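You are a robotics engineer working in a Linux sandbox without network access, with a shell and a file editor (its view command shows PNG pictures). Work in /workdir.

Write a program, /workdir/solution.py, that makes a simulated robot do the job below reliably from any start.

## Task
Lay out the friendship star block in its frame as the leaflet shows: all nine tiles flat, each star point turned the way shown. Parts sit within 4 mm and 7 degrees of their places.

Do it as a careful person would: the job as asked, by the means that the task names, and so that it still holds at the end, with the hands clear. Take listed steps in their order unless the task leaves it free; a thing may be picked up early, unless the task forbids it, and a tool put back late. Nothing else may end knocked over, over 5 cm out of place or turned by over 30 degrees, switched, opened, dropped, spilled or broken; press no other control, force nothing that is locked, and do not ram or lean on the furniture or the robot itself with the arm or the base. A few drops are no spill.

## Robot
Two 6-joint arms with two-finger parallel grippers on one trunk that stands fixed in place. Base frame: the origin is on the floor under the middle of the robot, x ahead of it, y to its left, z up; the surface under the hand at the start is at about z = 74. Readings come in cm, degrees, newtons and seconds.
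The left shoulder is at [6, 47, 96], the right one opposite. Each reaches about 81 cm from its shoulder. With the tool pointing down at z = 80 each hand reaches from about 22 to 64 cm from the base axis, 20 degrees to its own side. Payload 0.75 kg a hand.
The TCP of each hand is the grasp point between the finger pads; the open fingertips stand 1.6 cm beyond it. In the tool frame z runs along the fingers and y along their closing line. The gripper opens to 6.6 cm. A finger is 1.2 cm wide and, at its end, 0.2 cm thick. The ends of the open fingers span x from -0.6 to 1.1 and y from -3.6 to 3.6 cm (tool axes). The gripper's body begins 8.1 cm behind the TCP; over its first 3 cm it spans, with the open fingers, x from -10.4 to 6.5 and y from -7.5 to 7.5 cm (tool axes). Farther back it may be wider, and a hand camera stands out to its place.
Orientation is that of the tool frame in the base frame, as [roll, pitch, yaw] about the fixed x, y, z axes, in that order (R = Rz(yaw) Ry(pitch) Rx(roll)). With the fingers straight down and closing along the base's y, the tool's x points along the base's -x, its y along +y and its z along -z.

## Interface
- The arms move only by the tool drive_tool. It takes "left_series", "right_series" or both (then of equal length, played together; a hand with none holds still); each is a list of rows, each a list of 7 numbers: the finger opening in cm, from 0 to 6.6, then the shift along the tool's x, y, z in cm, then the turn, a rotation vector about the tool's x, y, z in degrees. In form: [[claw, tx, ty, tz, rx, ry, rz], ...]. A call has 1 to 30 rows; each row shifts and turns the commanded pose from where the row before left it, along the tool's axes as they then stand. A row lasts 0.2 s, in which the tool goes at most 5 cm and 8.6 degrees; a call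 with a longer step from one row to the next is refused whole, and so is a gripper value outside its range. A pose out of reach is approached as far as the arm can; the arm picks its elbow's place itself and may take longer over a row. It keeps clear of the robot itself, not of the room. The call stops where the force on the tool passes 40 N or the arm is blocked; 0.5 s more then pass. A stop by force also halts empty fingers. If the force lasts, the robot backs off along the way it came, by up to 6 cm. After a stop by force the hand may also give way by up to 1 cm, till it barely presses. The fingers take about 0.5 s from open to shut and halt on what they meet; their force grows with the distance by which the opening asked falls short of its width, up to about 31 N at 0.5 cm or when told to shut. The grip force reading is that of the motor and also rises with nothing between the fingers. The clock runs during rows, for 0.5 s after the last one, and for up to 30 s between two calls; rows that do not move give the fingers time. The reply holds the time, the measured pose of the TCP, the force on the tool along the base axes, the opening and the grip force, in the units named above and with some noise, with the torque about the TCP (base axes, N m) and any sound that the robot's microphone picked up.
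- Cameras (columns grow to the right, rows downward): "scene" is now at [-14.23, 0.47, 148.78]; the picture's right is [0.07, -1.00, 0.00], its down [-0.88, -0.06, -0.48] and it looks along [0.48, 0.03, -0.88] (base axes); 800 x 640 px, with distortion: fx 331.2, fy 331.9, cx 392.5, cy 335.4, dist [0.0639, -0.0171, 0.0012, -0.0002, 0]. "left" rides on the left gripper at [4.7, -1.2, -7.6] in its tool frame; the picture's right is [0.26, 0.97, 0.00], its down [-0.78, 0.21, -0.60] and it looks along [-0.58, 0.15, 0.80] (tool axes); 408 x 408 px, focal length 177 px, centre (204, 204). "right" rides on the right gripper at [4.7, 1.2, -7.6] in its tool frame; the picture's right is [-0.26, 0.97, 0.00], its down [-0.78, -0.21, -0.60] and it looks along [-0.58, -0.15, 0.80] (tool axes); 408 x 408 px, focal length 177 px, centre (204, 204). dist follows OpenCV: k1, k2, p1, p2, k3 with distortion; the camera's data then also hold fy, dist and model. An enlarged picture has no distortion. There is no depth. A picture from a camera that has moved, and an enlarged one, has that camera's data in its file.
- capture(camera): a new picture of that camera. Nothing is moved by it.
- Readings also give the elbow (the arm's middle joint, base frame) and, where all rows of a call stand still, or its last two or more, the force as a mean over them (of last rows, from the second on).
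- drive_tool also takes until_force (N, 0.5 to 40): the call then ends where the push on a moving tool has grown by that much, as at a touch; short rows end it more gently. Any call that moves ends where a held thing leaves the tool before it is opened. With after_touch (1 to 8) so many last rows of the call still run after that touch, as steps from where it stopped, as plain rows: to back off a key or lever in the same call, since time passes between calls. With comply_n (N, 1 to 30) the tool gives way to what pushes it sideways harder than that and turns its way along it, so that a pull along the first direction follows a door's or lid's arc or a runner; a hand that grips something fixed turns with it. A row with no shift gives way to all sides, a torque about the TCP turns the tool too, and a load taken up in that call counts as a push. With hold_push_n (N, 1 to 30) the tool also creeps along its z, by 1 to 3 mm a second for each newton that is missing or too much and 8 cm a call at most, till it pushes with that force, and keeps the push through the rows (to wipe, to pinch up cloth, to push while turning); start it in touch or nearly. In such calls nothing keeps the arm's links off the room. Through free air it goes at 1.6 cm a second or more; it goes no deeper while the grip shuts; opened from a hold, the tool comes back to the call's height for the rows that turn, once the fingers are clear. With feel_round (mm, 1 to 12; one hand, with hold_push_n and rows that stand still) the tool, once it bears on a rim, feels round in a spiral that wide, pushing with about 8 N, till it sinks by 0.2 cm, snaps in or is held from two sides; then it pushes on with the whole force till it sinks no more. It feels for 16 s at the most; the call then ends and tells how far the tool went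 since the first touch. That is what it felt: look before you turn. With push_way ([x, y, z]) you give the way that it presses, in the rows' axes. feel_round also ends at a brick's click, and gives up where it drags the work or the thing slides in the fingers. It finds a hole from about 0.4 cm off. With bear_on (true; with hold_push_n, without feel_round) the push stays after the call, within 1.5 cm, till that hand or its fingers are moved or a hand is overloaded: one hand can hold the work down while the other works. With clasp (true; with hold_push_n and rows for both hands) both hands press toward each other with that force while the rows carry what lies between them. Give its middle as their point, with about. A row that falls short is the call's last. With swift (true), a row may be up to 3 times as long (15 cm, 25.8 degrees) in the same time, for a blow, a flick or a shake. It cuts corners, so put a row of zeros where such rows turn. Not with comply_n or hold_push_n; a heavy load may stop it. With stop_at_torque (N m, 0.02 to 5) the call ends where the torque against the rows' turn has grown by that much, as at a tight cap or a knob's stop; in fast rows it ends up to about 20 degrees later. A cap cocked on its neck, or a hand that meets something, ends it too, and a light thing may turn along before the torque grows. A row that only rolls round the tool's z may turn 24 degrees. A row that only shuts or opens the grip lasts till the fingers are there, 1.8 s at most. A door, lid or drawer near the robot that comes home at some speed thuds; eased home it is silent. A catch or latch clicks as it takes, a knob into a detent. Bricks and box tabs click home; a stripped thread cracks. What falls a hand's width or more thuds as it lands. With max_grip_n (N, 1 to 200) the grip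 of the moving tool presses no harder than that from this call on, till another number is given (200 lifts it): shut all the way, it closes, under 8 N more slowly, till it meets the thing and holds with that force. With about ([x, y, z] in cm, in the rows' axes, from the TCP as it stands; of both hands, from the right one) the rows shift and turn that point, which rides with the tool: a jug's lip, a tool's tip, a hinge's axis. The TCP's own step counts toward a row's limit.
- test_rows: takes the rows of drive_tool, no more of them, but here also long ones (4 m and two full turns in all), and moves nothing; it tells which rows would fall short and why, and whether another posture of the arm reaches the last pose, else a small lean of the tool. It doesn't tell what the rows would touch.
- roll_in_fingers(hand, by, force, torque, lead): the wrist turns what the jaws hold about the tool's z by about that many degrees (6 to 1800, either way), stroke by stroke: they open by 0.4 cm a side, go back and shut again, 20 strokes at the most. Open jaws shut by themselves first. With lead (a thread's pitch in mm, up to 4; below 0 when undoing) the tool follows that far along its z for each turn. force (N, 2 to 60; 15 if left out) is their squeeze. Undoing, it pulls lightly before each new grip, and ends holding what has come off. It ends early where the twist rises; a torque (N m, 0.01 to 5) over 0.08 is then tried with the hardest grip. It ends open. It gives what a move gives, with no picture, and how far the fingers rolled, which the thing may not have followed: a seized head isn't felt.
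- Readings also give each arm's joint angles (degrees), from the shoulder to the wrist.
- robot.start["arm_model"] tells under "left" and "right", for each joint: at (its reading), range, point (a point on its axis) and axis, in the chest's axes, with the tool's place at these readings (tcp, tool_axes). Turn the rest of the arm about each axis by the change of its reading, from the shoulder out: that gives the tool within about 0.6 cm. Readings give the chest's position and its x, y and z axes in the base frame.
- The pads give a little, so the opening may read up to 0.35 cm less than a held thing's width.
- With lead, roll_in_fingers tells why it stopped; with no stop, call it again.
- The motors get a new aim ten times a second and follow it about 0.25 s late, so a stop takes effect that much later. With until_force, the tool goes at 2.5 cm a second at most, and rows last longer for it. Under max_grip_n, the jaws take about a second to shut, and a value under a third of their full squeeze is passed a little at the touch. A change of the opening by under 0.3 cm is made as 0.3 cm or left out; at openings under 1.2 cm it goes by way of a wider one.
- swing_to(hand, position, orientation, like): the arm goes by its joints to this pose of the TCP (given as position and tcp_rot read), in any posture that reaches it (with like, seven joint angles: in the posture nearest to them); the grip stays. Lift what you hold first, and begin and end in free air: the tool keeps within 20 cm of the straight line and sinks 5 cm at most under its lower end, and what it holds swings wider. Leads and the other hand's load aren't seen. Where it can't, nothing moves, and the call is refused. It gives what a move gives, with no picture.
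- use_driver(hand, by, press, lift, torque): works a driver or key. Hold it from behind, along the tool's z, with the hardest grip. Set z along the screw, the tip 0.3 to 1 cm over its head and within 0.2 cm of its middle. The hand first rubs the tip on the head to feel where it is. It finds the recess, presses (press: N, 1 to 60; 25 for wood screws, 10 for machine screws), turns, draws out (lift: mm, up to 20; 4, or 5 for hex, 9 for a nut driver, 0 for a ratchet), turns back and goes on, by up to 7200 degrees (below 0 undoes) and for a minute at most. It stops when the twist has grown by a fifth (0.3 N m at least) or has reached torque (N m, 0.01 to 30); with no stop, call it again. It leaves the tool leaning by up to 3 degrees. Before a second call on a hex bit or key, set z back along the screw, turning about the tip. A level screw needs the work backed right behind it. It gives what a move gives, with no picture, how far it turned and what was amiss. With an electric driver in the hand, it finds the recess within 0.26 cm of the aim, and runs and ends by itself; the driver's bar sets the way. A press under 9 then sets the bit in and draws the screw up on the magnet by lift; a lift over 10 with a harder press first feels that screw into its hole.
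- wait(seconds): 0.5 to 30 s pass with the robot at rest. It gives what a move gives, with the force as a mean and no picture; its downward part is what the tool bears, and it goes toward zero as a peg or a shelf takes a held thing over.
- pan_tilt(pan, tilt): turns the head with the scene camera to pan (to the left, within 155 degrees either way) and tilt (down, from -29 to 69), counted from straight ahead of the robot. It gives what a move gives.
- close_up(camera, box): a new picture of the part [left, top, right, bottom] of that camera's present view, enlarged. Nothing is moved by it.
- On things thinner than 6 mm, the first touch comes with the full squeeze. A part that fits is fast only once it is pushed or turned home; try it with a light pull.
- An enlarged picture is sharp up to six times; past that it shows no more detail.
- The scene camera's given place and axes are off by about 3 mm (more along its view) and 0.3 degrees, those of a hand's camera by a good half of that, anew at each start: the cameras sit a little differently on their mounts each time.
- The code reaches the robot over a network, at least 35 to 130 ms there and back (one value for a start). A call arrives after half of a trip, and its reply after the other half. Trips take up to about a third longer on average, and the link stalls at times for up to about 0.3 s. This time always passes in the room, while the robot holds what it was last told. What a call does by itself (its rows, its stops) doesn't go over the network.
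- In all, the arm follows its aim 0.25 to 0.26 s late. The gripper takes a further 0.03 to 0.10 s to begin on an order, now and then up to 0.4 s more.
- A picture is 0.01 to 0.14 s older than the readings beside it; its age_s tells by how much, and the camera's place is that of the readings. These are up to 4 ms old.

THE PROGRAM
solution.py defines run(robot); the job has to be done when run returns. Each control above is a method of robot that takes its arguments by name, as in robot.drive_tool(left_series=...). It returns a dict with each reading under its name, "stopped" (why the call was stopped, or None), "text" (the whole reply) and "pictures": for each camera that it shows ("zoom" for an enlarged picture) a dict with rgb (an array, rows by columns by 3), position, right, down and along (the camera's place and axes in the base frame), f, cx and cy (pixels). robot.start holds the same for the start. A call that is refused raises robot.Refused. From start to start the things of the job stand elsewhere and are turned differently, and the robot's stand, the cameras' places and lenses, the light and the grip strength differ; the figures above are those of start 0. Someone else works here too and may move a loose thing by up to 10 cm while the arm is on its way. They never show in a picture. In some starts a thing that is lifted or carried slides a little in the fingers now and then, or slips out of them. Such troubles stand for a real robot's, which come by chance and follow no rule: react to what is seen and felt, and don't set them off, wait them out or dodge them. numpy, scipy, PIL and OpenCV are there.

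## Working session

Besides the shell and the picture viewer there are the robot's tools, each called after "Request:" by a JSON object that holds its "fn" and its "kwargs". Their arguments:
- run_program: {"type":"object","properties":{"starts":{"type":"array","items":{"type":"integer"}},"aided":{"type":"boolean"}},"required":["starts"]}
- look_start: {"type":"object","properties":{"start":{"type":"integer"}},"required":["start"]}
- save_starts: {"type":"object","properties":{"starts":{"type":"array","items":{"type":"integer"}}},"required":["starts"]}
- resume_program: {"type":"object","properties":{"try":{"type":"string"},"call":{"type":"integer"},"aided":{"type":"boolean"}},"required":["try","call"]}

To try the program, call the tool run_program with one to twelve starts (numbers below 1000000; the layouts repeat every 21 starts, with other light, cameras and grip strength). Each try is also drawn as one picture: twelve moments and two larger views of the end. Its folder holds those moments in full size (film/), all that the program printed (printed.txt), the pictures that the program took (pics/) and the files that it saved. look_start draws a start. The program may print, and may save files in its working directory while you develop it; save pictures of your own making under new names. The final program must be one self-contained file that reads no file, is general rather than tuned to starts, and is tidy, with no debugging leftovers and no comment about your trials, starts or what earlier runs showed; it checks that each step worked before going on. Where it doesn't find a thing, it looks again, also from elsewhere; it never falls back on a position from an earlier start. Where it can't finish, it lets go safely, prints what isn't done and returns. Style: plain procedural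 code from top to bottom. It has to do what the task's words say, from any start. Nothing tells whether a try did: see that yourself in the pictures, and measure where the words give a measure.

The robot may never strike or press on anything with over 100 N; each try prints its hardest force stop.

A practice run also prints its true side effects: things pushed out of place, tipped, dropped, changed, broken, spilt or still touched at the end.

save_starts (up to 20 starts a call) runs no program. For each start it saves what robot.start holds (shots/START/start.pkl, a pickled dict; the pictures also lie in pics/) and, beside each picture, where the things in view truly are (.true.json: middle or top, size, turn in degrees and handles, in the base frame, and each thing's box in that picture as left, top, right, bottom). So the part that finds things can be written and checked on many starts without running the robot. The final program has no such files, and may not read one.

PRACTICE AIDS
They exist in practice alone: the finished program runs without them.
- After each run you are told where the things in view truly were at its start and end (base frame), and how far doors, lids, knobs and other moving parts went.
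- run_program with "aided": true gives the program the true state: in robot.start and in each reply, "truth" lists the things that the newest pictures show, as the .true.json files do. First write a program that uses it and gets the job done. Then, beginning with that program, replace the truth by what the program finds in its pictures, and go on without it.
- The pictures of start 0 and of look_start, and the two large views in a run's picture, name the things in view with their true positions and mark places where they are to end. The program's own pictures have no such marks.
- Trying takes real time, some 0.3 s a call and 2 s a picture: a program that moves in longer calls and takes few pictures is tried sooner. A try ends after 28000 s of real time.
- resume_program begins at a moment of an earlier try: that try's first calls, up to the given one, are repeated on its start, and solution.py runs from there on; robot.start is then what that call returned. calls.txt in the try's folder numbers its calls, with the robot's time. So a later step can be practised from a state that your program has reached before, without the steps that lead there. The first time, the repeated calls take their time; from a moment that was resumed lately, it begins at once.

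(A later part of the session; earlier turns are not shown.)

```bash
cd /workdir && cat dev/p1_arm.py dev/x_head.py
```

```text
"""Lay out the friendship star block in its frame. Units are cm and degrees, in the robot's base frame."""
import cv2
import numpy as np
from scipy.linalg import block_diag
from scipy.ndimage import gaussian_filter1d, map_coordinates, maximum_filter1d

TABLE = 74.0                    # height of the table top
TILE, THICK = 5.08, 1.6         # side and thickness of a tile
FLOOR = 0.8                     # height of the frame's floor over the table
OUTER, INNER = 10.6, 7.78       # half the frame's outer and inner side
RIM = 1.6                       # height of the frame's rim over the table
ROUND = .25                     # radius of a tile's rounded edges
PIXEL0 = .5
TIP = 1.6                       # the fingertips stand this far beyond the TCP
OPEN = 6.6
JOINTS = [0, 1, 3, 4, 5, 6]     # the readings that belong to real joints
SAG = np.array([0, -1.25, -.45, 0, 0, -.1])         # a joint's command less its reading, from the arm's weight ...
DRAG = np.array([.35, .75, .45, .2, .2, .4])        # ... and from friction, along its motion
PACKED = INNER - TILE / 2       # how far from the frame's middle a tile lies that touches the rim
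REACH = 58                      # how far from its shoulder an arm works with the fingers straight down
CARRY = TABLE + 5.6             # height of a carried tile's top
CARRY_IN_FRAME = 3.6
DEPTH = .7                      # how far the fingertips go down the sides of a tile that is to be laid
FINGERS = np.array([[x, y, 0] for x in (-.7, .7) for y in (-3.7, -3, 3, 3.7)])      # where open fingers need room
# Grips as cost, lean of the tool, setback from the middle, skew and cant, each reaching farther than the last.
STYLES = [(0, 0, 0, 0, 0), (.6, 10, 0, 0, 0), (1.2, 20, .5, 0, 0), (1.8, 30, .8, 0, 0), (2.4, 36, 1, 4, 0),
          (3, 42, 1.2, 8, 0), (4, 44, 1.3, 12, 4), (5, 46, 1.5, 13, 7)]
HEAD_ANGLES = [(0, 48), (-8, 44), (8, 52), (0, 40)]
LOOK_FROM = np.array([[0, 0, 0], [-2, 1.5, 2], [-2, -2, 4], [0, 0, 1.5]])           # shifts for a second look
UP = np.array([0, 0, 1.])
TRIALS = np.vstack([np.zeros(12), np.random.default_rng(0).normal(size=(5000, 12))])   # steps that a fit tries


class Trouble(Exception):
    """A step did not work: let go, look at the table again and plan anew."""


# ---------------------------------------------------------------- geometry

def turn(vector):
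    return cv2.Rodrigues(np.radians(np.array(vector, float)))[0]


def turn_vector(R):
    return np.degrees(cv2.Rodrigues(R)[0].ravel())


def spin(yaw):
    return turn([0, 0, yaw])


def yaw_of(R):
    return np.degrees(np.arctan2(R[1, 0] - R[0, 1], R[0, 0] + R[1, 1]))


def wrap(angle, period=360):
    return (angle + period / 2) % period - period / 2


def norm(v):
    return np.linalg.norm(v, axis=-1)


def tilt_of(R):
    return np.degrees(np.arccos(min(R[2, 2], 1)))


def at_height(p, z):
    return np.array([p[0], p[1], z])


def compose(a, b):
    """A pose is a position and a rotation matrix. This gives b, told in a's axes, in the base frame."""
    return a[0] + a[1] @ b[0], a[1] @ b[1]


def local(pose, points):
    return (points - pose[0]) @ pose[1]


def relative(a, b):
    return local(a, b[0]), a[1].T @ b[1]


def from_middle(pose, points):
    """How far points are from the middle of a square thing, along the farther of its two axes."""
    return abs(local(pose, points))[..., :2].max(-1)


# ---------------------------------------------------------------- the arms

def make_arm(start, hand):
    """The arm's model and state: q read joints, cmd commanded joints, bias true less read joints."""
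    model = start['arm_model'][hand]
    chest, axes = np.array(start['chest position']), np.array(start['chest axes']).T
    joint_axes = np.array(model['axis'], float)[JOINTS] @ axes.T
    points = np.array(model['point'])[JOINTS] @ axes.T + chest
    arm = dict(hand=hand, side=1 if hand == 'left' else -1, at=np.array(model['at'])[JOINTS], points=points,
               axes=joint_axes / norm(joint_axes)[:, None], shoulder=points[0, :2], tcp=axes @ model['tcp'] + chest,
               tool=turn(turn_vector(axes @ np.array(model['tool_axes']).T @ turn([90, 0, 0]))) @ turn([-90, 0, 0]),
               bias=np.zeros(6), cov=np.diag([.5, .7, .7, 2, 2, 2]) ** 2, sag=SAG.copy(), opening=OPEN, held=None)
    note(arm, start)
    arm.update(seen_at=arm['q'], calibrated=calibrate(arm, start['pictures'][hand]))
    return arm


def forward(arm, q):
    """Position, orientation and Jacobian (per degree) of the TCP."""
    R, t, axes, points = np.eye(3), np.zeros(3), [], []
    for axis, point, angle in zip(arm['axes'], arm['points'], q - arm['at']):
        axes.append(R @ axis)
        points.append(R @ point + t)
        R = R @ turn(axis * angle)
        t = points[-1] - R @ point
    p = R @ arm['tcp'] + t
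    return p, R @ arm['tool'], np.vstack([np.radians(np.cross(axes, p - points)).T, np.transpose(axes)])


def inverse(arm, p, R, q):
    for _ in range(40):
        p0, R0, J = forward(arm, q)
        error = np.r_[p - p0, turn_vector(R @ R0.T)]
        step = np.linalg.solve(J.T @ J + 1e-4 * np.eye(6), J.T @ error)
        q = q + step / max(1, abs(step).max() / 15)
        if abs(step).max() < 1e-3:
            break
    return q


def note(arm, reply):
    """Take over the readings; the position is read more finely than the joints, so it refines them."""
    q = np.array(reply[arm['hand'] + '_joint angles'])[JOINTS]
    p, _, J = forward(arm, q)
    J = J[:3]
    arm['q'] = q + np.linalg.solve(J.T @ J + .03 * np.eye(6), J.T @ (reply[arm['hand'] + '_position'] - p))
    arm['width'] = reply[arm['hand'] + '_grip_width']


def tool(arm):
    """Where the fingertips' middle truly is, and the tool's orientation."""
    p, R, _ = forward(arm, arm['q'] + arm['bias'])
    return p + TIP * R[:, 2], R


def bearing(arm, p):
    return np.degrees(np.arctan2(p[1] - arm['shoulder'][1], p[0] - arm['shoulder'][0]))


def reach(arm, p):
    return norm(np.asarray(p)[..., :2] - arm['shoulder'])


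def down(yaw):
    """The tool pointing down; at yaw 0 it closes along y and its camera looks ahead."""
    return spin(yaw) @ np.diag([-1., 1, -1])


def joints_for(arm, tip, R):
    """Joint readings, elbow up and wrist unflipped, at which the fingertips are truly at this pose."""
    heading = bearing(arm, tip)
    roll = wrap(heading - yaw_of(R @ down(0)))
    seed = np.array([-arm['side'] * heading, 40, 50, 0, 70, -arm['side'] * roll])
    return inverse(arm, tip - TIP * R[:, 2], R, seed) - arm['bias']


def drive(robot, arm, commands, opening):
    """Send joint commands as rows. After a stop the command is unknown, so it is set anew above the place."""
    rows, last = [], arm['cmd']
    p, R, _ = forward(arm, last)
    for command in commands:
        p1, R1, _ = forward(arm, command)
        parts = int(max(norm(p1 - p) / 4.5, norm(turn_vector(R.T @ R1)) / 8)) + 1
        for k in range(1, parts + 1):
            p1, R1, _ = forward(arm, last + (command - last) * k / parts)
            rows.append([float(v) for v in (opening, *R.T @ (p1 - p), *turn_vector(R.T @ R1))])
            p, R = p1, R1
        last = command
    arm['cmd'], arm['opening'] = last, opening
    for k in range(0, len(rows), 30):
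        reply = robot.drive_tool(**{arm['hand'] + '_series': rows[k:k + 30]})
        note(arm, reply)
        if reply['stopped']:
            opening = opening if arm['held'] is not None else min(arm['width'] + 1, OPEN)
            lift = tool(arm)[1].T @ UP * 1.5
            rows = [[float(opening), 0, 0, 0, 0, 0, 0]] * 3 + [[float(opening), *lift.tolist(), 0, 0, 0]] * 4
            note(arm, robot.drive_tool(**{arm['hand'] + '_series': rows}))
            swing(robot, arm, *tool(arm))
            raise Trouble('a move was stopped: %s' % reply['stopped'])


def swing(robot, arm, tip, R):
    """Go through free air by the joints; this also makes the commanded pose known."""
    q = joints_for(arm, tip, R)
    p, R, _ = forward(arm, q)
    angles = np.degrees([np.arctan2(R[2, 1], R[2, 2]), -np.arcsin(R[2, 0]), np.arctan2(R[1, 0], R[0, 0])])
    note(arm, robot.swing_to(hand=arm['hand'], position=p.tolist(), orientation=angles.tolist(),
                             like=np.insert(q, 2, 0).tolist()))
    arm['cmd'] = q


def move(robot, arm, poses, step=4, opening=None):
    """Take the fingertips along straight lines through the poses, leading each joint by its sag and friction."""
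    q, commands = arm['q'], []
    lead = np.clip((arm['cmd'] - q - arm['sag']) / DRAG, -1, 1)
    tip0 = tool(arm)[0]
    for tip, R in poses:
        q0, q1 = q, joints_for(arm, tip, R)
        parts = int(max(norm(tip - tip0) / step, abs(q1[5] - q0[5] - q1[0] + q0[0]) / 7)) + 1
        for k in np.arange(1, parts + 1) / parts:
            guess = q0 + (q1 - q0) * k + arm['bias']
            Rk = forward(arm, guess)[1]
            qk = inverse(arm, tip0 + (tip - tip0) * k - TIP * Rk[:, 2], Rk, guess) - arm['bias']
            lead = np.clip(lead + (qk - q) / .15, -1, 1)
            commands.append(qk + arm['sag'] + DRAG * lead)
            q = qk
        tip0 = tip
    q0 = arm['q']
    drive(robot, arm, commands, arm['opening'] if opening is None else opening)
    LOG.append(('move', arm['hand'], q0, q, lead, arm['cmd'], arm['q'], step))  # DEV


def grip(robot, arm, opening):
    drive(robot, arm, [arm['cmd']] * 3, opening)


def park(robot, arm):
    """Put the hand beside the table, out of the scene camera's and the other arm's way."""
    tip, R = tool(arm)
    home = np.array([30, 55 * arm['side'], TABLE + 24])
    if norm(tip - home) > 5:
        inward = arm['shoulder'] + (tip[:2] - arm['shoulder']) * min(1, 52 / reach(arm, tip))
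        move(robot, arm, [(at_height(inward, max(tip[2], TABLE + 12)), R), (home, down(0))], opening=OPEN)
import pickle, builtins, io  # DEV
LOG = []  # DEV
OUT = io.StringIO()  # DEV
np.set_printoptions(precision=2, suppress=True, linewidth=200)  # DEV
def print(*a):  # DEV
    builtins.print(*a, file=OUT)  # DEV
    if str(a[0])[:3] in ('Tro', 'The', 'END', 'Not'): builtins.print(*a)  # DEV
def dev_survey(robot, job):  # DEV
    f = job['frame']  # DEV
    print('survey frame', f[0][:2], '%.1f' % yaw_of(f[1]), len(job['tiles']), ' | '.join('%s %s %.2f %.2f y%.0f t%.1f s%.2f %.2f' % (t['kind'], t['rest'], *local(f, t['pose'][0])[:2], yaw_of(f[1].T @ t['pose'][1]), t['dbg'][2], t['dbg'][0], t['dbg'][1].min()) for t in job['tiles'] if t['rest'] != 'table'))  # DEV
    open('log.txt', 'w').write(OUT.getvalue())  # DEV
def dev_end(robot, job):  # DEV
    print('END laid', job['laid'])  # DEV
    open('log.txt', 'w').write(OUT.getvalue())  # DEV
    for e in LOG:  # DEV
        for p in e:  # DEV
            if isinstance(p, dict) and 'rgb' in p and p['rgb'].ndim == 3: p['rgb'] = cv2.imencode('.jpg', p['rgb'], [1, 97, cv2.IMWRITE_JPEG_SAMPLING_FACTOR, cv2.IMWRITE_JPEG_SAMPLING_FACTOR_444])[1]  # DEV
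    pickle.dump(LOG, open('log.pkl', 'wb'))  # DEV
```

```bash
cd /workdir && cat dev/p2_see.py
```

```text
# ---------------------------------------------------------------- pictures

def make_view(picture):
    """A picture with its camera, which has six unknowns, and with maps that fall at the edges of things."""
    red, green, blue = cv2.split(cv2.GaussianBlur(picture['rgb'].astype(np.float32), (0, 0), .7) + 10)
    left, _, right = np.linalg.svd(np.array([picture['right'], picture['down'], picture['along']]).T)
    c, R = np.array(picture['position'], float), left @ right
    return dict(f=picture['f'], middle=np.array([picture['cx'], picture['cy']]) - PIXEL0, seen=np.ones_like(red),
                camera=lambda x: (c + R @ x[:3], R), cov=np.diag([.1, .1, 1.2, 1, 1, 1]) ** 2,
                rgb=picture['rgb'],  # DEV
                level=green, green=np.log(green / red), wood=[red / np.sqrt(green * blue)], dark=[-blue],
                lit=[green + np.maximum(green - red, 0) / 2], shaded=[green, -.7 * green, green - red])


def project(view, camera, points):
    d = (points - camera[0]) @ camera[1]
    return view['middle'] + view['f'] * d[..., :2] / np.maximum(d[..., 2:], 1e-3)


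def sample(image, pixels, outside='nearest'):
    return map_coordinates(image, [pixels[..., 1], pixels[..., 0]], order=1, mode=outside)


def moved(pose, x):
    return pose[0] + x[:3], turn(x[3:6]) @ pose[1]


def square(half, z):
    """The four sides of a level square, anticlockwise, as pairs of end points; half and z may differ by side."""
    return np.array([np.array([[h, -.85 * h, height], [h, .85 * h, height]]) @ spin(90 * k).T
                     for k, (h, height) in enumerate(np.broadcast(half, z * np.ones(4)))])


def top_edges(eye):
    """The middle of the rounded border of a tile's top; a tile's origin is the middle of its top."""
    return square(TILE / 2 - .3 * ROUND, -.3 * ROUND)


def tile_edges(eye):
    """A tile's edges from near by: round its top, and along the foot of the sides that show."""
    slant = np.arctan2(TILE / 2 - np.array([eye[0], eye[1], -eye[0], -eye[1]]), eye[2])
    top = np.where(slant > 0, slant, CREASE)
    foot = square(TILE / 2 - ROUND * (1 - np.cos(slant)), ROUND * (1 + np.sin(slant)) - THICK)
    return np.vstack([square(TILE / 2 - ROUND * (1 - np.cos(top)), ROUND * (np.sin(top) - 1)), foot[slant < -.16]])


CREASE = .6


def frame_edges(eye):
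    """The outline of the frame's chamfered rim as seen from the eye; the frame's origin is on the table."""
    profile = np.array([[OUTER, 0], [OUTER, RIM - .27], [OUTER - .27, RIM]])
    across = np.array([[eye[0]], [eye[1]], [-eye[0]], [-eye[1]]])
    return square(*profile[np.argmax((profile[:, 0] - across) / (eye[2] - profile[:, 1]), 1)].T)


def finger_edges(width, back):
    """The outline of the two fingers in the tool frame, from their tips to so far back."""
    tips, slopes = np.array([[.82, .19, 1.45], [.075, -.124, 1.45]]), np.array([[.154, .639, -1], [-.359, .096, -1]])
    outer, inner = np.stack([tips + .3 * slopes, tips + back * slopes], 1) + [0, width / 2, 0]
    return np.array([outer[::-1], inner, outer * [1, -1, 1], inner[::-1] * [1, -1, 1]])


def find_squares(view, feature, middle, extent, half, yaws, count=1):
    """The best matching level squares that stand out in a map, as (score, pose), by their four edges."""
    cell = .12 if half < 5 else .3
    xs, ys = (np.arange(-e - 1.5 * half, e + 1.5 * half, cell) for e in extent)
    grid = np.stack(np.broadcast_arrays(xs[:, None], ys, 0), -1) + middle
    pixels = project(view, view['camera'](np.zeros(6)), grid)
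    gx, gy = np.gradient(cv2.GaussianBlur(np.log(sample(view[feature][0], pixels)), (0, 0), 1.2))
    seen = cv2.erode(sample(view['seen'], pixels, 'constant'), np.ones((3, 3)))
    size = int(1.5 * half / cell)
    kx, ky = np.mgrid[-size:size + 1, -size:size + 1] * cell
    best, best_yaw = np.zeros_like(gx), np.zeros_like(gx)
    for yaw in yaws:
        score = 0
        for k in range(4):
            nx, ny = (float(v) for v in spin(yaw + 90 * k)[:2, 0])
            edge = np.tanh(np.maximum(-gx * nx - gy * ny - abs(gx * ny - gy * nx), 0) / .02)
            line = np.maximum(1 - abs(kx * nx + ky * ny - half) / cell, 0) * (abs(kx * ny - ky * nx) < .85 * half)
            score += cv2.filter2D(edge * seen + .3 * (1 - seen), -1, line / line.sum() / 4)
        best_yaw[score > best] = yaw
        best = np.maximum(best, score)
    best *= (abs(xs[:, None]) <= extent[0]) & (abs(ys) <= extent[1])
    found = []
    while len(found) < count and best.max() > .25:
        i = np.unravel_index(best.argmax(), best.shape)
        found.append((best[i], (grid[i], spin(best_yaw[i]))))
        best[norm(grid - grid[i]) < 1.3 * half] = 0
    return found


def scan_edges(view, feature, edges, eye, x, radius):
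    """How steeply a map falls across a model's edges, within a radius of where they are expected.

    Returns the offsets in pixels, the fall and the visibility by edge point and offset, and how x shifts the points."""
    camera = eye(x)
    starts, ends = edges(camera[0]).transpose(1, 0, 2)
    count = 50 if edges is frame_edges else 18
    points = np.linspace(starts, ends, count, axis=1).reshape(-1, 3)
    pixels = project(view, camera, points)
    along = project(view, camera, points + .001 * np.repeat(ends - starts, count, 0)) - pixels
    along /= norm(along)[:, None] + 1e-12
    across = along[:, ::-1] * [-1, 1]
    offsets = np.arange(-radius - 1, radius + 1.1, .5)
    scan = pixels[:, None] + offsets[:, None] * across[:, None]
    profiles = np.mean([[sample(m, scan + k * along[:, None]) for m in view[feature]] for k in (-1.5, 0, 1.5)], 0)
    seen = sample(view['seen'], scan, 'constant') > .99
    level = sample(view['level'], scan)[:, abs(offsets) < 4].mean(1, keepdims=True)
    J = np.array([((project(view, eye(x + d), points) - pixels) * across).sum(1) for d in 1e-3 * np.eye(12)]).T * 1e3
    view['dbg'] = 0, 0, pixels  # DEV
    return offsets, np.max(-np.gradient(profiles, .5, axis=2), 0) * seen / level, seen, J * seen.any(1)[:, None]


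def fit(view, feature, edges, pose, spread):
    """Fit a thing's pose (within its spread) and the camera's six unknowns to the edges in a picture.

    Returns the pose, the camera's unknowns, their covariance and the share of each edge that was matched."""
    def eye(x):
        (c, Rc), (p, R) = view['camera'](x[6:]), moved(pose, x)
        return R.T @ (c - p), R.T @ Rc

    cov = block_diag(np.diag(spread) ** 2, view['cov'])
    prior, root = np.linalg.inv(cov), np.linalg.cholesky(cov)
    x = np.zeros(12)
    for scale, radius, blur in (1.3, 45, 5), (.4, 20, 2), (.13, 8, 1):
        offsets, fall, _, J = scan_edges(view, feature, edges, eye, x, radius)
        response = gaussian_filter1d(maximum_filter1d(np.tanh(np.maximum(fall, 0) / .05), 2 * blur + 1), blur)
        steps = scale * TRIALS @ root.T
        columns = np.clip((steps @ J.T - offsets[0]) * 2 + .5, 0, len(offsets) - 1).astype(int)
        score = response[np.arange(len(J)), columns].mean(1) - .002 * ((x + steps) @ prior * (x + steps)).sum(1)
        x = x + steps[score.argmax()]
    for radius in 5, 3, 2, 2:
        offsets, fall, seen, J = scan_edges(view, feature, edges, eye, x, radius)
        peak = (fall[:, 1:-1] >= np.maximum(fall[:, :-2], fall[:, 2:])) & seen[:, :-2] & seen[:, 2:]
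        i = np.argmax(fall[:, 1:-1] * peak * np.exp(-(offsets[1:-1] / radius) ** 2), 1) + 1
        a, b, c = (fall[np.arange(len(i)), i + k] for k in (-1, 0, 1))
        hits = offsets[i] + .25 * np.clip((a - c) / np.minimum(a - 2 * b + c, -1e-9), -2, 2)
        good = peak[np.arange(len(i)), i - 1] & (b > .012)
        x0 = x
        for _ in range(5):
            miss = J @ (x - x0) - hits
            weight = good * np.tanh(b / .04) / (1 + (miss / (.4 * radius)) ** 2) ** 2
            information = prior + J.T @ (J * weight[:, None])
            x = x - np.linalg.solve(information, J.T @ (weight * miss) + prior @ x)
    sides = len(J) // (50 if edges is frame_edges else 18)
    matched = (good & (abs(miss) < 1)).reshape(sides, -1).sum(1)
    shares = matched / np.maximum(seen[:, len(offsets) // 2].reshape(sides, -1).sum(1), 6)
    view['miss'] = [np.median(m[g]) if g.any() else np.nan for m, g in zip(miss.reshape(sides, -1), good.reshape(sides, -1))]  # DEV
    return moved(pose, x), x[6:], np.linalg.inv(information)[6:, 6:], shares


def green_sides(view, pose):
    """Which of the four triangles of a tile's top, one at each side, are green."""
    points = np.linspace(*square(1.7, 0).transpose(1, 0, 2), 11, axis=1)[:, 2:-2] @ pose[1].T + pose[0]
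    return np.median(sample(view['green'], project(view, view['camera'](np.zeros(6)), points)), 1) > .25


def name_tile(view, pose):
    """A tile's kind and pose; a star point's pose is turned so that its green corner lies at +x, +y."""
    green = green_sides(view, pose)
    for k in range(4):
        if np.roll(green, -k).tolist() == [True, True, False, False]:
            return dict(kind='point', pose=(pose[0], pose[1] @ spin(90 * k)))
    return dict(kind={0: 'corner', 4: 'centre'}.get(green.sum()), pose=pose)


def zoom(robot, scene, points):
    """An enlarged view of the scene camera that holds the points."""
    pixels = project(scene, scene['camera'](np.zeros(6)), np.array(points, float))
    size = np.array(scene['seen'].shape[::-1])
    half = size * min(max(np.ptp(pixels, axis=0) / size), 1) / 2
    middle = np.clip((pixels.max(0) + pixels.min(0)) / 2, half, size - half)
    box = np.r_[middle - half, middle + half].round().astype(int).tolist()
    picture = robot.close_up(camera='scene', box=box)['pictures']['zoom']
    LOG.append(('zoom', picture))  # DEV
    return make_view(picture)


def star_twist(view):
    """+1 if the points of the leaflet's star lean anticlockwise, -1 if clockwise, None if no star is seen."""
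    mask = cv2.morphologyEx((view['green'] > .15).astype(np.uint8), cv2.MORPH_CLOSE, np.ones((3, 3)))
    count, labels, stats, _ = cv2.connectedComponentsWithStats(mask)
    scores = {1: 0, -1: 0}
    for label in np.flatnonzero(stats[1:, cv2.CC_STAT_AREA] > 300) + 1:
        points = np.argwhere(labels == label)
        points = points - points.mean(0)
        x, y = .553 * np.linalg.solve(np.linalg.cholesky(np.cov(points.T)), points.T)
        area = len(points) * .553 ** 2 / np.sqrt(np.linalg.det(np.cov(points.T)))
        for twist in scores:
            for angle in np.radians(np.arange(0, 90, 2)):
                z = (x + 1j * twist * y) * np.exp(1j * angle)
                z = np.abs(z) * np.exp(1j * wrap(np.angle(z), np.pi / 2))
                both = area * np.mean((z.imag < .5) & (z.imag > z.real - 1))
                scores[twist] = max(scores[twist], both / (area + 3 - both))
    twist = max(scores, key=scores.get)
    print('star', scores)  # DEV
    return twist if scores[twist] > max(.75, scores[-twist] + .04) else None


def hide(view, camera, points):
    """Mark the part of a picture that a convex body covers."""
    hull = cv2.convexHull(project(view, camera, points.reshape(-1, 3)).round().astype(np.int32))
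    cv2.fillConvexPoly(view['seen'], hull, 0)
    cv2.polylines(view['seen'], [hull], True, 0, 7)


def calibrate(arm, picture):
    """Find from the fingers' outline how the hand camera truly sits on its mount. Tells whether that worked."""
    view = make_view(picture)
    (c, Rc), (p, R, _) = view['camera'](np.zeros(6)), forward(arm, arm['q'])
    arm['mount'] = R.T @ (c - p), R.T @ Rc
    view['camera'] = lambda x: arm['mount']
    pose, _, _, shares = fit(view, 'dark', lambda eye: finger_edges(arm['width'], 3), (np.zeros(3), np.eye(3)),
                             [.25, .2, .35, .2, .2, .2])
    if shares.min() > .6:
        arm['mount'] = arm['mount'][0] - pose[0], arm['mount'][1]
    print('calibrated', arm['hand'], arm['mount'][0], shares, np.array(view['miss']), arm['width'])  # DEV
    return shares.min() > .6


def hand_view(arm, picture):
    """A hand camera's picture without the fingers; the camera's unknowns are changes of the joints' bias."""
    def camera(x):
        p, R, _ = forward(arm, arm['q'] + arm['bias'] + x)
        return p + R @ arm['mount'][0], R @ arm['mount'][1]

    if not arm['calibrated'] and arm['opening'] == OPEN:
        arm['calibrated'] = calibrate(arm, picture)
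    arm['cov'] += np.diag([.1, .1, .1, .15, .15, .15] + .004 * abs(arm['q'] - arm['seen_at'])) ** 2
    arm['seen_at'] = arm['q']
    view = dict(make_view(picture), camera=camera, cov=arm['cov'])
    for finger in finger_edges(arm['width'], 6.5).reshape(2, 4, 3):
        hide(view, arm['mount'], np.vstack([finger, finger + [0, 0, .3]]))
    return view
```

```bash
cd /workdir && cat dev/p3_job.py
```

```text
# ---------------------------------------------------------------- finding things

def aim_head(robot, attempt):
    pan, tilt = HEAD_ANGLES[attempt % len(HEAD_ANGLES)]
    robot.pan_tilt(pan=pan, tilt=tilt)
    return make_view(robot.capture(camera='scene')['pictures']['scene'])


def read_leaflet(robot, job):
    for attempt in range(len(HEAD_ANGLES)):
        job['scene'] = aim_head(robot, attempt)
        twist = star_twist(zoom(robot, job['scene'], [[72, 32, TABLE], [72, -42, TABLE], [90, 0, TABLE + 24]]))
        if twist:
            return twist
    raise Trouble('the star on the leaflet is not seen')


def find_frame(view, middle, extent, yaws):
    """The frame's pose in a scene view, or None. Its known size also corrects the view's camera."""
    for _, (p, R) in find_squares(view, 'wood', at_height(middle, TABLE + 1), extent, OUTER, yaws):
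        pose, x, _, shares = fit(view, 'dark', frame_edges, (at_height(p, TABLE), R), [.4, .4, .01, .01, .01, 1.5])
        if shares.mean() > .5:
            camera = view['camera'](x)
            view['camera'] = lambda x: camera
            return pose


def find_tiles(view, frame, middle, extent):
    """The tiles in a scene view: kind, pose, and whether each rests on the table, on the frame's floor or askew."""
    tiles, eye = [], view['camera'](np.zeros(6))[0]
    for score, pose in find_squares(view, 'lit', middle, extent, TILE / 2 - .1, range(-45, 45, 5), 11):
        if score < .7:
            break
        (p, R), _, _, shares = fit(view, 'lit', top_edges, pose, [.25, .25, .01, 7, 7, 3])
        if shares.mean() < .6:
            continue
        tile, tilt = name_tile(view, (p, R)), tilt_of(R)
        heights = TABLE + THICK + np.array([0, FLOOR, TILE / 2 * np.sin(np.radians(tilt)) + FLOOR / 2])
        on_table, on_floor, askew = eye + (p - eye) * (heights[:, None] - eye[2]) / (p[2] - eye[2])
        level = spin(yaw_of(tile['pose'][1]))
        if tilt < 8 and from_middle(frame, on_table) > OUTER + 2:
            tile.update(rest='table', pose=(on_table, level))
        elif tilt < 4 and from_middle(frame, on_floor) < PACKED + .3:
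            tile.update(rest='floor', pose=(on_floor, level))
        else:
            tile.update(rest='askew', pose=(askew, tile['pose'][1]))
        tile['dbg'] = score, shares, tilt  # DEV
        tiles.append(tile)
    return tiles


def survey(robot, job):
    """Find the frame and the tiles with the scene camera, from other head angles too if any is missing."""
    for attempt in range(len(HEAD_ANGLES)):
        if attempt:
            job['scene'] = aim_head(robot, attempt)
        wide = zoom(robot, job['scene'], [[x, y, TABLE] for x in (22, 80) for y in (-60, 60)])
        frame = find_frame(wide, (50, 0), (24, 36), job['yaw'] + np.arange(-45, 45, 3))
        if frame is None:
            continue
        job['yaw'] = yaw_of(frame[1])
        tiles = find_tiles(wide, frame, np.array([50, 0, TABLE + THICK]), (28, 58))
        if len(tiles) != 9 or any(from_middle(frame, t['pose'][0]) < OUTER + 2 for t in tiles):
            near = zoom(robot, job['scene'], square(17, 0).reshape(-1, 3) + frame[0])
            closer = find_frame(near, frame[0], (1, 1), [job['yaw']])
            if closer is None:
                continue
            frame = closer
            inside = find_tiles(near, frame, frame[0] + (FLOOR + THICK) * UP, (13, 13))
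            tiles = inside + [t for t in tiles if from_middle(frame, t['pose'][0]) > OUTER
                              and all(norm(t['pose'][0] - u['pose'][0]) > 3 for u in inside)]
        job.update(frame=frame, tiles=tiles)
        kinds = [t['kind'] for t in tiles]
        dev_survey(robot, job)  # DEV
        if [kinds.count(k) for k in ('centre', 'point', 'corner')] == [1, 4, 4] or any(t['rest'] == 'askew' for t in tiles):
            return
    raise Trouble('the frame and nine tiles are not all seen')


def look(robot, arm):
    picture = robot.capture(camera=arm['hand'])['pictures'][arm['hand']]
    LOG.append(('look', dict(arm), picture))  # DEV
    return hand_view(arm, picture)


def see(arm, view, thing):
    """Correct a thing's pose, and the arm's bias with it, from a hand camera's view. Tells whether it was there."""
    LOG.append(('see', dict(thing)))  # DEV
    if thing['kind'] == 'frame':
        pose, x, cov, shares = fit(view, 'dark', frame_edges, thing['pose'], [.7, .7, .01, .01, .01, 1.2])
        there = min(shares[0::2].max(), shares[1::2].max()) > .55
    else:
        spread = [.7, .7, .6, 3, 3, 2] if thing['rest'] == 'askew' else [.7, .7, .01, .01, .01, 1.5]
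        pose, x, cov, shares = fit(view, 'shaded', tile_edges, thing['pose'], spread)
        there = shares[:4].mean() > .65 and shares[:4].min() > .25
    print('   see', thing['kind'], there, shares, pose[0] - thing['pose'][0], '%.1f' % yaw_of(pose[1] @ thing['pose'][1].T), 'bias', arm['bias'] + x)  # DEV
    if there:
        thing['pose'], arm['bias'], arm['cov'] = pose, arm['bias'] + x, cov
    return there


def see_held(arm, view):
    """Correct the pose of the tile in the fingers, where it may have slid, and mask it in the view."""
    camera = arm['mount'][0] - TIP * UP, arm['mount'][1]
    pose, _, _, shares = fit(dict(view, camera=lambda x: camera), 'shaded', tile_edges, arm['held'], [.2, .05, .15, .3, 1.5, .3])
    print('   held', shares, pose[0], pose[0] - arm['held'][0], turn_vector(pose[1] @ arm['held'][1].T), arm['width'])  # DEV
    there = shares.mean() > .55
    if there:
        arm['held'] = pose
    corners = np.vstack([square(TILE / 2, z)[:, 0] + square(TILE / 2, z)[:, 1] for z in (0, -THICK / 2)])
    hide(view, camera, np.array([[x, y, z] for x in (-2.6, 2.6) for y in (-2.6, 2.6) for z in (0, -THICK)]) @ arm['held'][1].T + arm['held'][0])
    return there


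# ---------------------------------------------------------------- choosing grips and places

def ground(job, points, without=None, margin=.3):
    """The height of whatever lies under each point."""
    away = from_middle(job['frame'], points)
    z = TABLE + np.select([away < INNER - margin, away < OUTER + margin], [FLOOR, RIM])
    for tile in job['tiles']:
        if tile is not without:
            p, R = tile['pose']
            top = p[2] - (points - p)[:, :2] @ R[:2, 2] / R[2, 2]
            z = np.where(from_middle(tile['pose'], np.c_[points[:, :2], top]) < TILE / 2 + margin, np.maximum(z, top), z)
    return z


def reachable(arm, pose):
    q = joints_for(arm, *pose)
    p, R, _ = forward(arm, q + arm['bias'])
    return norm(p + TIP * R[:, 2] - pose[0]) < .05 and q[1] < 66.5 and q[4] > 16 and abs(q[5]) < 165


def grips(arm, job, thing, handles, depth, styles):
    """Possible grips as (cost, pose of the fingertips on the thing), the best first.

    A handle is a pose on the thing's top across whose y the fingers can close."""
    found = []
    for handle in handles:
        place = compose(thing['pose'], handle)
        under = ground(job, FINGERS @ place[1].T + place[0], thing)
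        room = ((FINGERS @ place[1].T + place[0])[:, 2] - under).min() - .1
        off = wrap(bearing(arm, place[0]) - yaw_of(place[1]))
        for cost, lean, back, skew, cant in styles:
            deep = min(room, 1.25 if lean else depth)
            if deep < .35 or lean and abs(off) > 60:
                continue
            R = spin(np.clip(off, -skew, skew)) @ turn([cant * np.sign(off), 0, 0]) @ turn([0, -lean, 0]) @ down(0)
            rise = np.sin(np.radians(lean)) + 3.4 * np.sin(np.radians(cant))
            pose = compose(handle, (np.array([.25 - back, 0, rise - deep]), R))
            if reachable(arm, compose(thing['pose'], pose)):
                found.append((cost + abs(off) / 200 + 10 * max(depth - room, 0) + .3 * (room < 1) + norm(handle[0][:2]) / 4, pose))
                break
    return sorted(found, key=lambda grip: grip[0])


def tile_handles():
    return [(spin(90 * k) @ [x, 0, 0], spin(90 * k)) for k in range(4) for x in (0, -1.2, 1.2)]


def rim_handles():
    return [(spin(90 * k) @ [x, (OUTER + INNER) / 2, RIM], spin(90 * k + flip))
            for k in range(4) for x in (-6, -3, 0, 3, 6) for flip in (0, 180)]


def gap_to_frames(frames, points):
    """The distance of each point from the nearest of these frames."""
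    return np.min([norm(np.maximum(abs(local(f, points))[..., :2] - OUTER, 0)) for f in frames], 0)


def free_spot(job, tile, arms, frames):
    """The nearest roomy place on the table that these arms reach from straight above, or None."""
    spots = np.mgrid[27:62, -56:57, 0:1].reshape(3, -1).T + (TABLE + THICK) * UP
    room = gap_to_frames(frames, spots) - 4.6
    for other in job['tiles']:
        if other is not tile:
            room = np.minimum(room, norm((spots - other['pose'][0])[:, :2]) - 7.8)
    for arm in arms:
        room = np.where((reach(arm, spots) < REACH - 1.5) & (reach(arm, spots) > 28), room, -1)
    cost = np.where(room > 0, norm(spots - tile['pose'][0]) - 8 * np.minimum(room, 2.5), np.inf)
    return spots[cost.argmin()] if room.max() > 0 else None


def workable(arm, frame, slack):
    """Whether the arm reaches all places in the frame, and the place where tiles change hands is clear of it."""
    corners = (PACKED * np.array([[1, 1, 0], [1, -1, 0], [-1, 1, 0], [-1, -1, 0]])) @ frame[1].T + frame[0]
    handover = np.array([28, -4 * arm['side'], TABLE])
    return (reach(arm, corners).max() < REACH - 1.5 + slack and gap_to_frames([frame], handover) > 6.5 - slack
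            and frame[0][0] > 36 - 2 * slack)


def frame_path(job, arm):
    """Poses along a short way for the frame to a workable place, and the tiles that are in this way."""
    p, R = job['frame']
    yaw = yaw_of(R)
    best = np.inf, None, None
    for x in range(36, 56):
        for y in range(8, 28):
            goal = np.array([x, y * arm['side'], TABLE])
            if workable(arm, (goal, spin(np.clip(yaw, -15, 15))), 0):
                path = [(p + (goal - p) * k, spin(yaw + (np.clip(yaw, -15, 15) - yaw) * k)) for k in np.linspace(0, 1, 7)]
                blocking = [t for t in job['tiles'] if t['rest'] == 'table' and gap_to_frames(path[1:], t['pose'][0]) < 4]
                cost = norm(goal - p) + 2 * len(blocking)
                if cost < best[0]:
                    best = cost, path, blocking
    return best[1:]


# ---------------------------------------------------------------- handling

def raised(pose, by):
    return pose[0] + by * UP, pose[1]


def lower(robot, arm, pose, sideways, upright):
    """Come down to a pose in one run; after a miss beyond the tolerances, come down again with a corrected aim."""
    aim = pose[0]
    for attempt in range(4):
        if attempt:
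            move(robot, arm, [(aim + 2.2 * UP, pose[1])], 1.5)
        move(robot, arm, [(aim, pose[1])], .8)
        miss = tool(arm)[0] - pose[0]
        print('   lower', attempt, miss)  # DEV
        if norm(miss[:2]) < sideways and abs(miss[2]) < upright * (1 + attempt / 4):
            return
        if attempt and miss[2] > .4:
            break
        aim = aim - np.clip(.8 * miss, -.4, .4)
    raise Trouble('the hand does not come down where it should')


def take(robot, arm, thing, hold, width):
    """Look at a thing from just above, come down on it and shut the fingers."""
    seen = False
    for shift in LOOK_FROM:
        above = raised(compose(thing['pose'], hold), 4.5)
        move(robot, arm, [(above[0] + (0 if seen else spin(bearing(arm, above[0])) @ shift), above[1])], opening=OPEN)
        seen = see(arm, look(robot, arm), thing)
        pose, (tip, R) = compose(thing['pose'], hold), tool(arm)
        if seen and norm((pose[0] - tip)[:2]) < 1 and norm(turn_vector(R.T @ pose[1])) < 3:
            break
    if not seen:
        raise Trouble('the %s is not where it was seen' % thing['kind'])
    move(robot, arm, [raised(pose, 3)], 1)
    lower(robot, arm, pose, .4, .13)
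    grip(robot, arm, 0)
    print('   grip', arm['width'], tool(arm)[0] - pose[0])  # DEV
    if abs(arm['width'] - width) > .35:
        raise Trouble('the fingers missed the %s' % thing['kind'])


def pick(robot, arm, tile, hold):
    """Take a tile and lift it; it squares itself up between the fingers."""
    take(robot, arm, tile, hold, TILE - .1)
    p, R = relative(tool(arm), tile['pose'])
    across = R @ np.round(R[1] * [1, 1, 0] / abs(R[1, :2]).max() / 1.9)
    arm['held'] = p * [1, 0, 1], turn(np.degrees(np.cross(across / norm(across), [0, 1, 0]))) @ R
    p, R = tile['pose']
    carry(robot, arm, [(at_height(p, CARRY), compose(tool(arm), arm['held'])[1])], 1.5)


def holding(arm, pose):
    """The pose of the fingertips that gives the held tile this pose."""
    return compose(pose, relative(arm['held'], (np.zeros(3), np.eye(3))))


def carry(robot, arm, poses, step=3):
    move(robot, arm, [holding(arm, pose) for pose in poses], step)
    if abs(arm['width'] - TILE) > .45:
        raise Trouble('the tile has left the fingers')


def release(robot, arm, opening):
    grip(robot, arm, opening)
    arm['held'] = None
    tip, R = tool(arm)
    move(robot, arm, [(at_height(tip, max(tip[2], CARRY) + 1), R)], 1.5)


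def set_down(robot, arm, spot):
    """Put the held tile flat on a spot, turned no more than the arm needs."""
    tip, R = tool(arm)
    now = compose((tip, R), arm['held'])
    yaw = yaw_of(now[1]) + bearing(arm, spot) - bearing(arm, tip)
    for extra in sorted(range(-180, 180, 15), key=abs):
        pose = spot, spin(yaw + extra)
        if reachable(arm, holding(arm, pose)) and reachable(arm, holding(arm, raised(pose, 3))):
            break
    else:
        raise Trouble('the free spot is out of reach')
    carry(robot, arm, [(at_height(now[0], CARRY), now[1]), (at_height(spot, CARRY), pose[1])])
    carry(robot, arm, [raised(pose, -.1)], .8)
    release(robot, arm, OPEN)


def shift_tile(robot, job, tile, frames, spot=None):
    """Move a tile with the nearer arm to a spot, or else to any free one clear of these frames."""
    for arm in sorted(job['arms'], key=lambda a: reach(a, tile['pose'][0]) - 8 * (a is job['arm'] and spot is None and reach(a, tile['pose'][0]) < REACH)):
        options = grips(arm, job, tile, tile_handles(), 1, STYLES)
        goal = free_spot(job, tile, [arm], frames) if spot is None else spot
        if options and goal is not None:
            print('shift', arm['hand'], tile['kind'], tile['pose'][0], 'to', goal, 'cost %.1f' % options[0][0])  # DEV
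            pick(robot, arm, tile, options[0][1])
            return set_down(robot, arm, goal)
    raise Trouble('a %s tile cannot be gripped' % tile['kind'])


def pull_frame(robot, job, arm, path):
    """Pinch the frame's rim and slide it along the path."""
    frame = dict(kind='frame', pose=job['frame'])
    for _, hold in grips(arm, job, frame, rim_handles(), .72, STYLES[:-3]):
        if all(reachable(arm, compose(pose, hold)) for pose in path):
            break
    else:
        raise Trouble("the frame's rim cannot be gripped")
    print('pull', job['frame'][0], path[-1][0], hold[0])  # DEV
    take(robot, arm, frame, hold, OUTER - INNER)
    job['drawn'] = job['drawn'] + path[-1][0] - path[0][0]
    if job['home'] is None:
        job['home'] = job['frame'][0]
    hold = relative(frame['pose'], tool(arm))
    move(robot, arm, [compose(path[-1], hold)], .7)
    release(robot, arm, arm['width'] + 1.5)


def push(robot, arm, start, way, opening):
    """Lower the fingertips, side by side, at a point, and move them along a way."""
    for lean in range(0, 30, 4):
        R = turn(spin(bearing(arm, start)) @ [0, -lean, 0]) @ down(np.degrees(np.arctan2(way[1], way[0])))
        tip = start + UP * np.sin(np.radians(lean)) * (1 + opening / 3)
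        if reachable(arm, (tip, R)) and reachable(arm, (tip + way, R)):
            break
    else:
        raise Trouble('the place to push at is out of reach')
    move(robot, arm, [(at_height(tip, CARRY + 1), R)], opening=opening)
    lower(robot, arm, (tip, R), .5, .2)
    move(robot, arm, [(tip + way, R)], .5)
    tip = tool(arm)[0] - .8 * way / norm(way)
    move(robot, arm, [(tip + .3 * UP, R), (at_height(tip, CARRY + 1), R)], 1)


def push_frame_back(robot, job, arm):
    """Push the frame at the middle of one side toward where it stood."""
    frame = dict(kind='frame', pose=job['frame'])
    way = local(frame['pose'], job['home'])
    axis = 1 if abs(way[1]) > 2.5 else 0
    ahead = frame['pose'][1][:, axis] * np.sign(way[axis])
    start = frame['pose'][0] - ahead * (OUTER + 1.8) + .6 * UP
    print('push back', way, axis)  # DEV
    push(robot, arm, start, ahead * (min(abs(way[axis]) - 1.2, 8) + 1.8), OPEN)


# ---------------------------------------------------------------- laying the block

def make_slots(arm, twist):
    """The nine places in the leaflet's order, far row first, each row from the arm's side on."""
    return [dict(index=np.array([i, j]), at=TILE * np.array([1 - i, (1 - j) * arm['side'], 0]),
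                 kind=('centre', 'point', 'corner')[(i != 1) + (j != 1)],
                 yaw=90 * round(np.arctan2((1 - j) * arm['side'], 1 - i) / np.pi * 2) + 135 * twist - 45)
            for i in range(3) for j in range(3)]


def belongs(frame, tile, slot, within):
    p, R = relative(frame, tile['pose'])
    return (tile['kind'] == slot['kind'] and abs(p - slot['at'])[:2].max() < within
            and abs(wrap(yaw_of(R) - slot['yaw'], 360 if slot['kind'] == 'point' else 90)) < 12)


def choose_grip(arm, job, tile, slot):
    """A shallow grip from straight above and the tile's yaw in the frame, such that the wrist reaches both."""
    options = []
    for cost, hold in grips(arm, job, tile, tile_handles()[::3], DEPTH, STYLES[:1]):
        for yaw in [slot['yaw']] if slot['kind'] == 'point' else range(0, 360, 90):
            there = compose(compose(job['frame'], (slot['at'] + CARRY_IN_FRAME * UP, spin(yaw))), hold)
            if reachable(arm, there):
                options.append((cost + abs(wrap(yaw_of(there[1] @ down(0)) - job['yaw'])) / 90, hold, yaw))
    return min(options, key=lambda option: option[0])[1:] if options else None


def lay(robot, job, arm, tile, slot, slots, hold, yaw):
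    """Lay a tile: come down clear of its neighbours, slide it against them just over the rim, and let it in."""
    inward = np.array([1, arm['side']])
    snug = PACKED - TILE * slot['index']
    aim = snug + np.array([-.3, 0, .25])[slot['index']]
    high, low = np.minimum(aim, snug), np.full(2, -np.inf)
    for other in slots:
        apart = other['index'] - slot['index']
        if other['tile'] is not None and abs(apart).max() == 1:
            at = local(job['frame'], other['tile']['pose'][0])[:2] * inward
            high = np.where(apart == -1, np.minimum(high, at - TILE), high)
            low = np.where((apart == 1) & (apart[::-1] == 0), at + TILE, low)
    entry = np.maximum(high - .8, (high + low) / 2)
    frame = dict(kind='frame', pose=job['frame'])

    def pose(at, height):
        return compose(frame['pose'], (np.r_[at * inward, FLOOR + THICK + height], spin(yaw)))

    def check():
        view = look(robot, arm)
        return see_held(arm, view) & see(arm, view, frame)

    def now():
        p = local(frame['pose'], compose(tool(arm), arm['held'])[0])
        return p[:2] * inward, p[2] - FLOOR - THICK

    print('lay', slot['index'], tile['kind'], tile['pose'][0], 'entry', entry - snug)  # DEV
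    pick(robot, arm, tile, hold)
    hover = CARRY - TABLE - FLOOR - THICK
    for shift in LOOK_FROM:
        carry(robot, arm, [pose(entry + shift[:2], hover + shift[2])])
        if check():
            break
    else:
        raise Trouble('the frame or the held tile is not seen as expected')
    carry(robot, arm, [pose(entry, hover)], 1)
    lower(robot, arm, holding(arm, pose(entry, 1.15)), .35, .15)
    for attempt in range(4):
        carry(robot, arm, [pose(aim, 1.15)], .35)
        if not check():
            raise Trouble('the frame or the held tile is not seen as expected')
        at, height = now()
        print('   slid', at - snug, '%.2f' % height, 'tilt', turn_vector(relative(pose(aim, 0), compose(tool(arm), arm['held']))[1]))  # DEV
        short = at < snug - np.where(slot['index'] == 2, .35, .65)
        over = (at > snug + .05) & (slot['index'] == 0)
        if not (short | over).any():
            break
        aim = aim - over * (at - snug + .3) + short * .3
        if over.any():
            carry(robot, arm, [pose(entry, 1.15)], .35)
    else:
        raise Trouble('the tile does not slide into its place')
    depth = THICK + tool(arm)[0][2] - compose(tool(arm), arm['held'])[0][2]
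    carry(robot, arm, [pose(aim, THICK - depth - .05)], .25)
    print('   down', now()[0] - snug, '%.2f' % now()[1], 'depth %.2f' % (THICK - depth))  # DEV
    release(robot, arm, TILE + .6)


def next_step(robot, job):
    """Do the one thing that the table calls for. Returns True when nothing is left to do."""
    frame, tiles = job['frame'], job['tiles']
    if not any(t['rest'] == 'floor' for t in tiles) or job['arm'] is None:
        job['arm'] = min(job['arms'], key=lambda a: reach(a, frame[0]))
    arm = job['arm']
    slots = make_slots(arm, job['twist'])
    for slot in slots:
        slot['tile'] = next((t for t in tiles if t['rest'] == 'floor' and belongs(frame, t, slot, 1.6)), None)
    empty = [slot for slot in slots if slot['tile'] is None]
    loose = [t for t in tiles if all(t is not slot['tile'] for slot in slots)]
    job['laid'] = 9 - len(empty)
    if not empty:
        if job['home'] is None or norm(frame[0] - job['home']) < 3.8:
            return True
        return push_frame_back(robot, job, arm)
    if not workable(arm, frame, 1.2):
        path, blocking = frame_path(job, arm)
        if blocking:
            return shift_tile(robot, job, blocking[0], path)
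        return pull_frame(robot, job, arm, path)
    for tile in loose:
        if tile['rest'] != 'table' or min(reach(a, tile['pose'][0]) for a in job['arms']) > REACH:
            return shift_tile(robot, job, tile, [frame])
    fitting = sorted((t for t in loose if t['kind'] == empty[0]['kind']), key=lambda t: reach(arm, t['pose'][0]))
    near = [t for t in fitting if reach(arm, t['pose'][0]) <= REACH]
    for tile in reversed(near):
        choice = choose_grip(arm, job, tile, empty[0])
        if choice:
            return lay(robot, job, arm, tile, empty[0], slots, *choice)
    if near:
        return shift_tile(robot, job, near[0], [frame])
    spot = free_spot(job, fitting[0], job['arms'], [frame])
    if spot is not None:
        return shift_tile(robot, job, fitting[0], [frame], spot)
    handover = np.array([28, -4 * arm['side'], TABLE]), np.eye(3)
    blocking = min((t for t in loose if t is not fitting[0]), key=lambda t: norm(t['pose'][0] - handover[0]))
    return shift_tile(robot, job, blocking, [frame, handover])


def let_go(robot, job, arm):
    """After a trouble: put a held tile on a free spot, or else open the fingers, and lift the hand."""
    if arm['held'] is not None and abs(arm['width'] - TILE) < .45:
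        spot = free_spot(job, dict(pose=compose(tool(arm), arm['held'])), [arm], [job['frame']])
        set_down(robot, arm, spot)
    elif tool(arm)[0][2] < CARRY or arm['held'] is not None:
        release(robot, arm, min(arm['width'] + 1, OPEN))


def run(robot):
    job = dict(arms=[make_arm(robot.start, hand) for hand in ('left', 'right')], arm=None, home=None, yaw=0, laid=0, drawn=0)
    for arm in job['arms']:
        swing(robot, arm, np.array([30, 55 * arm['side'], TABLE + 24]), down(0))
    job['twist'] = read_leaflet(robot, job)
    troubles = 0
    for step in range(70):
        try:
            for arm in job['arms']:
                let_go(robot, job, arm)
                park(robot, arm)
            survey(robot, job)
            if next_step(robot, job):
                print('The block is laid.')
                break
        except Trouble as trouble:
            print('Trouble:', trouble)
            troubles += 1
            if troubles > 5:
                break
    dev_end(robot, job)  # DEV
```

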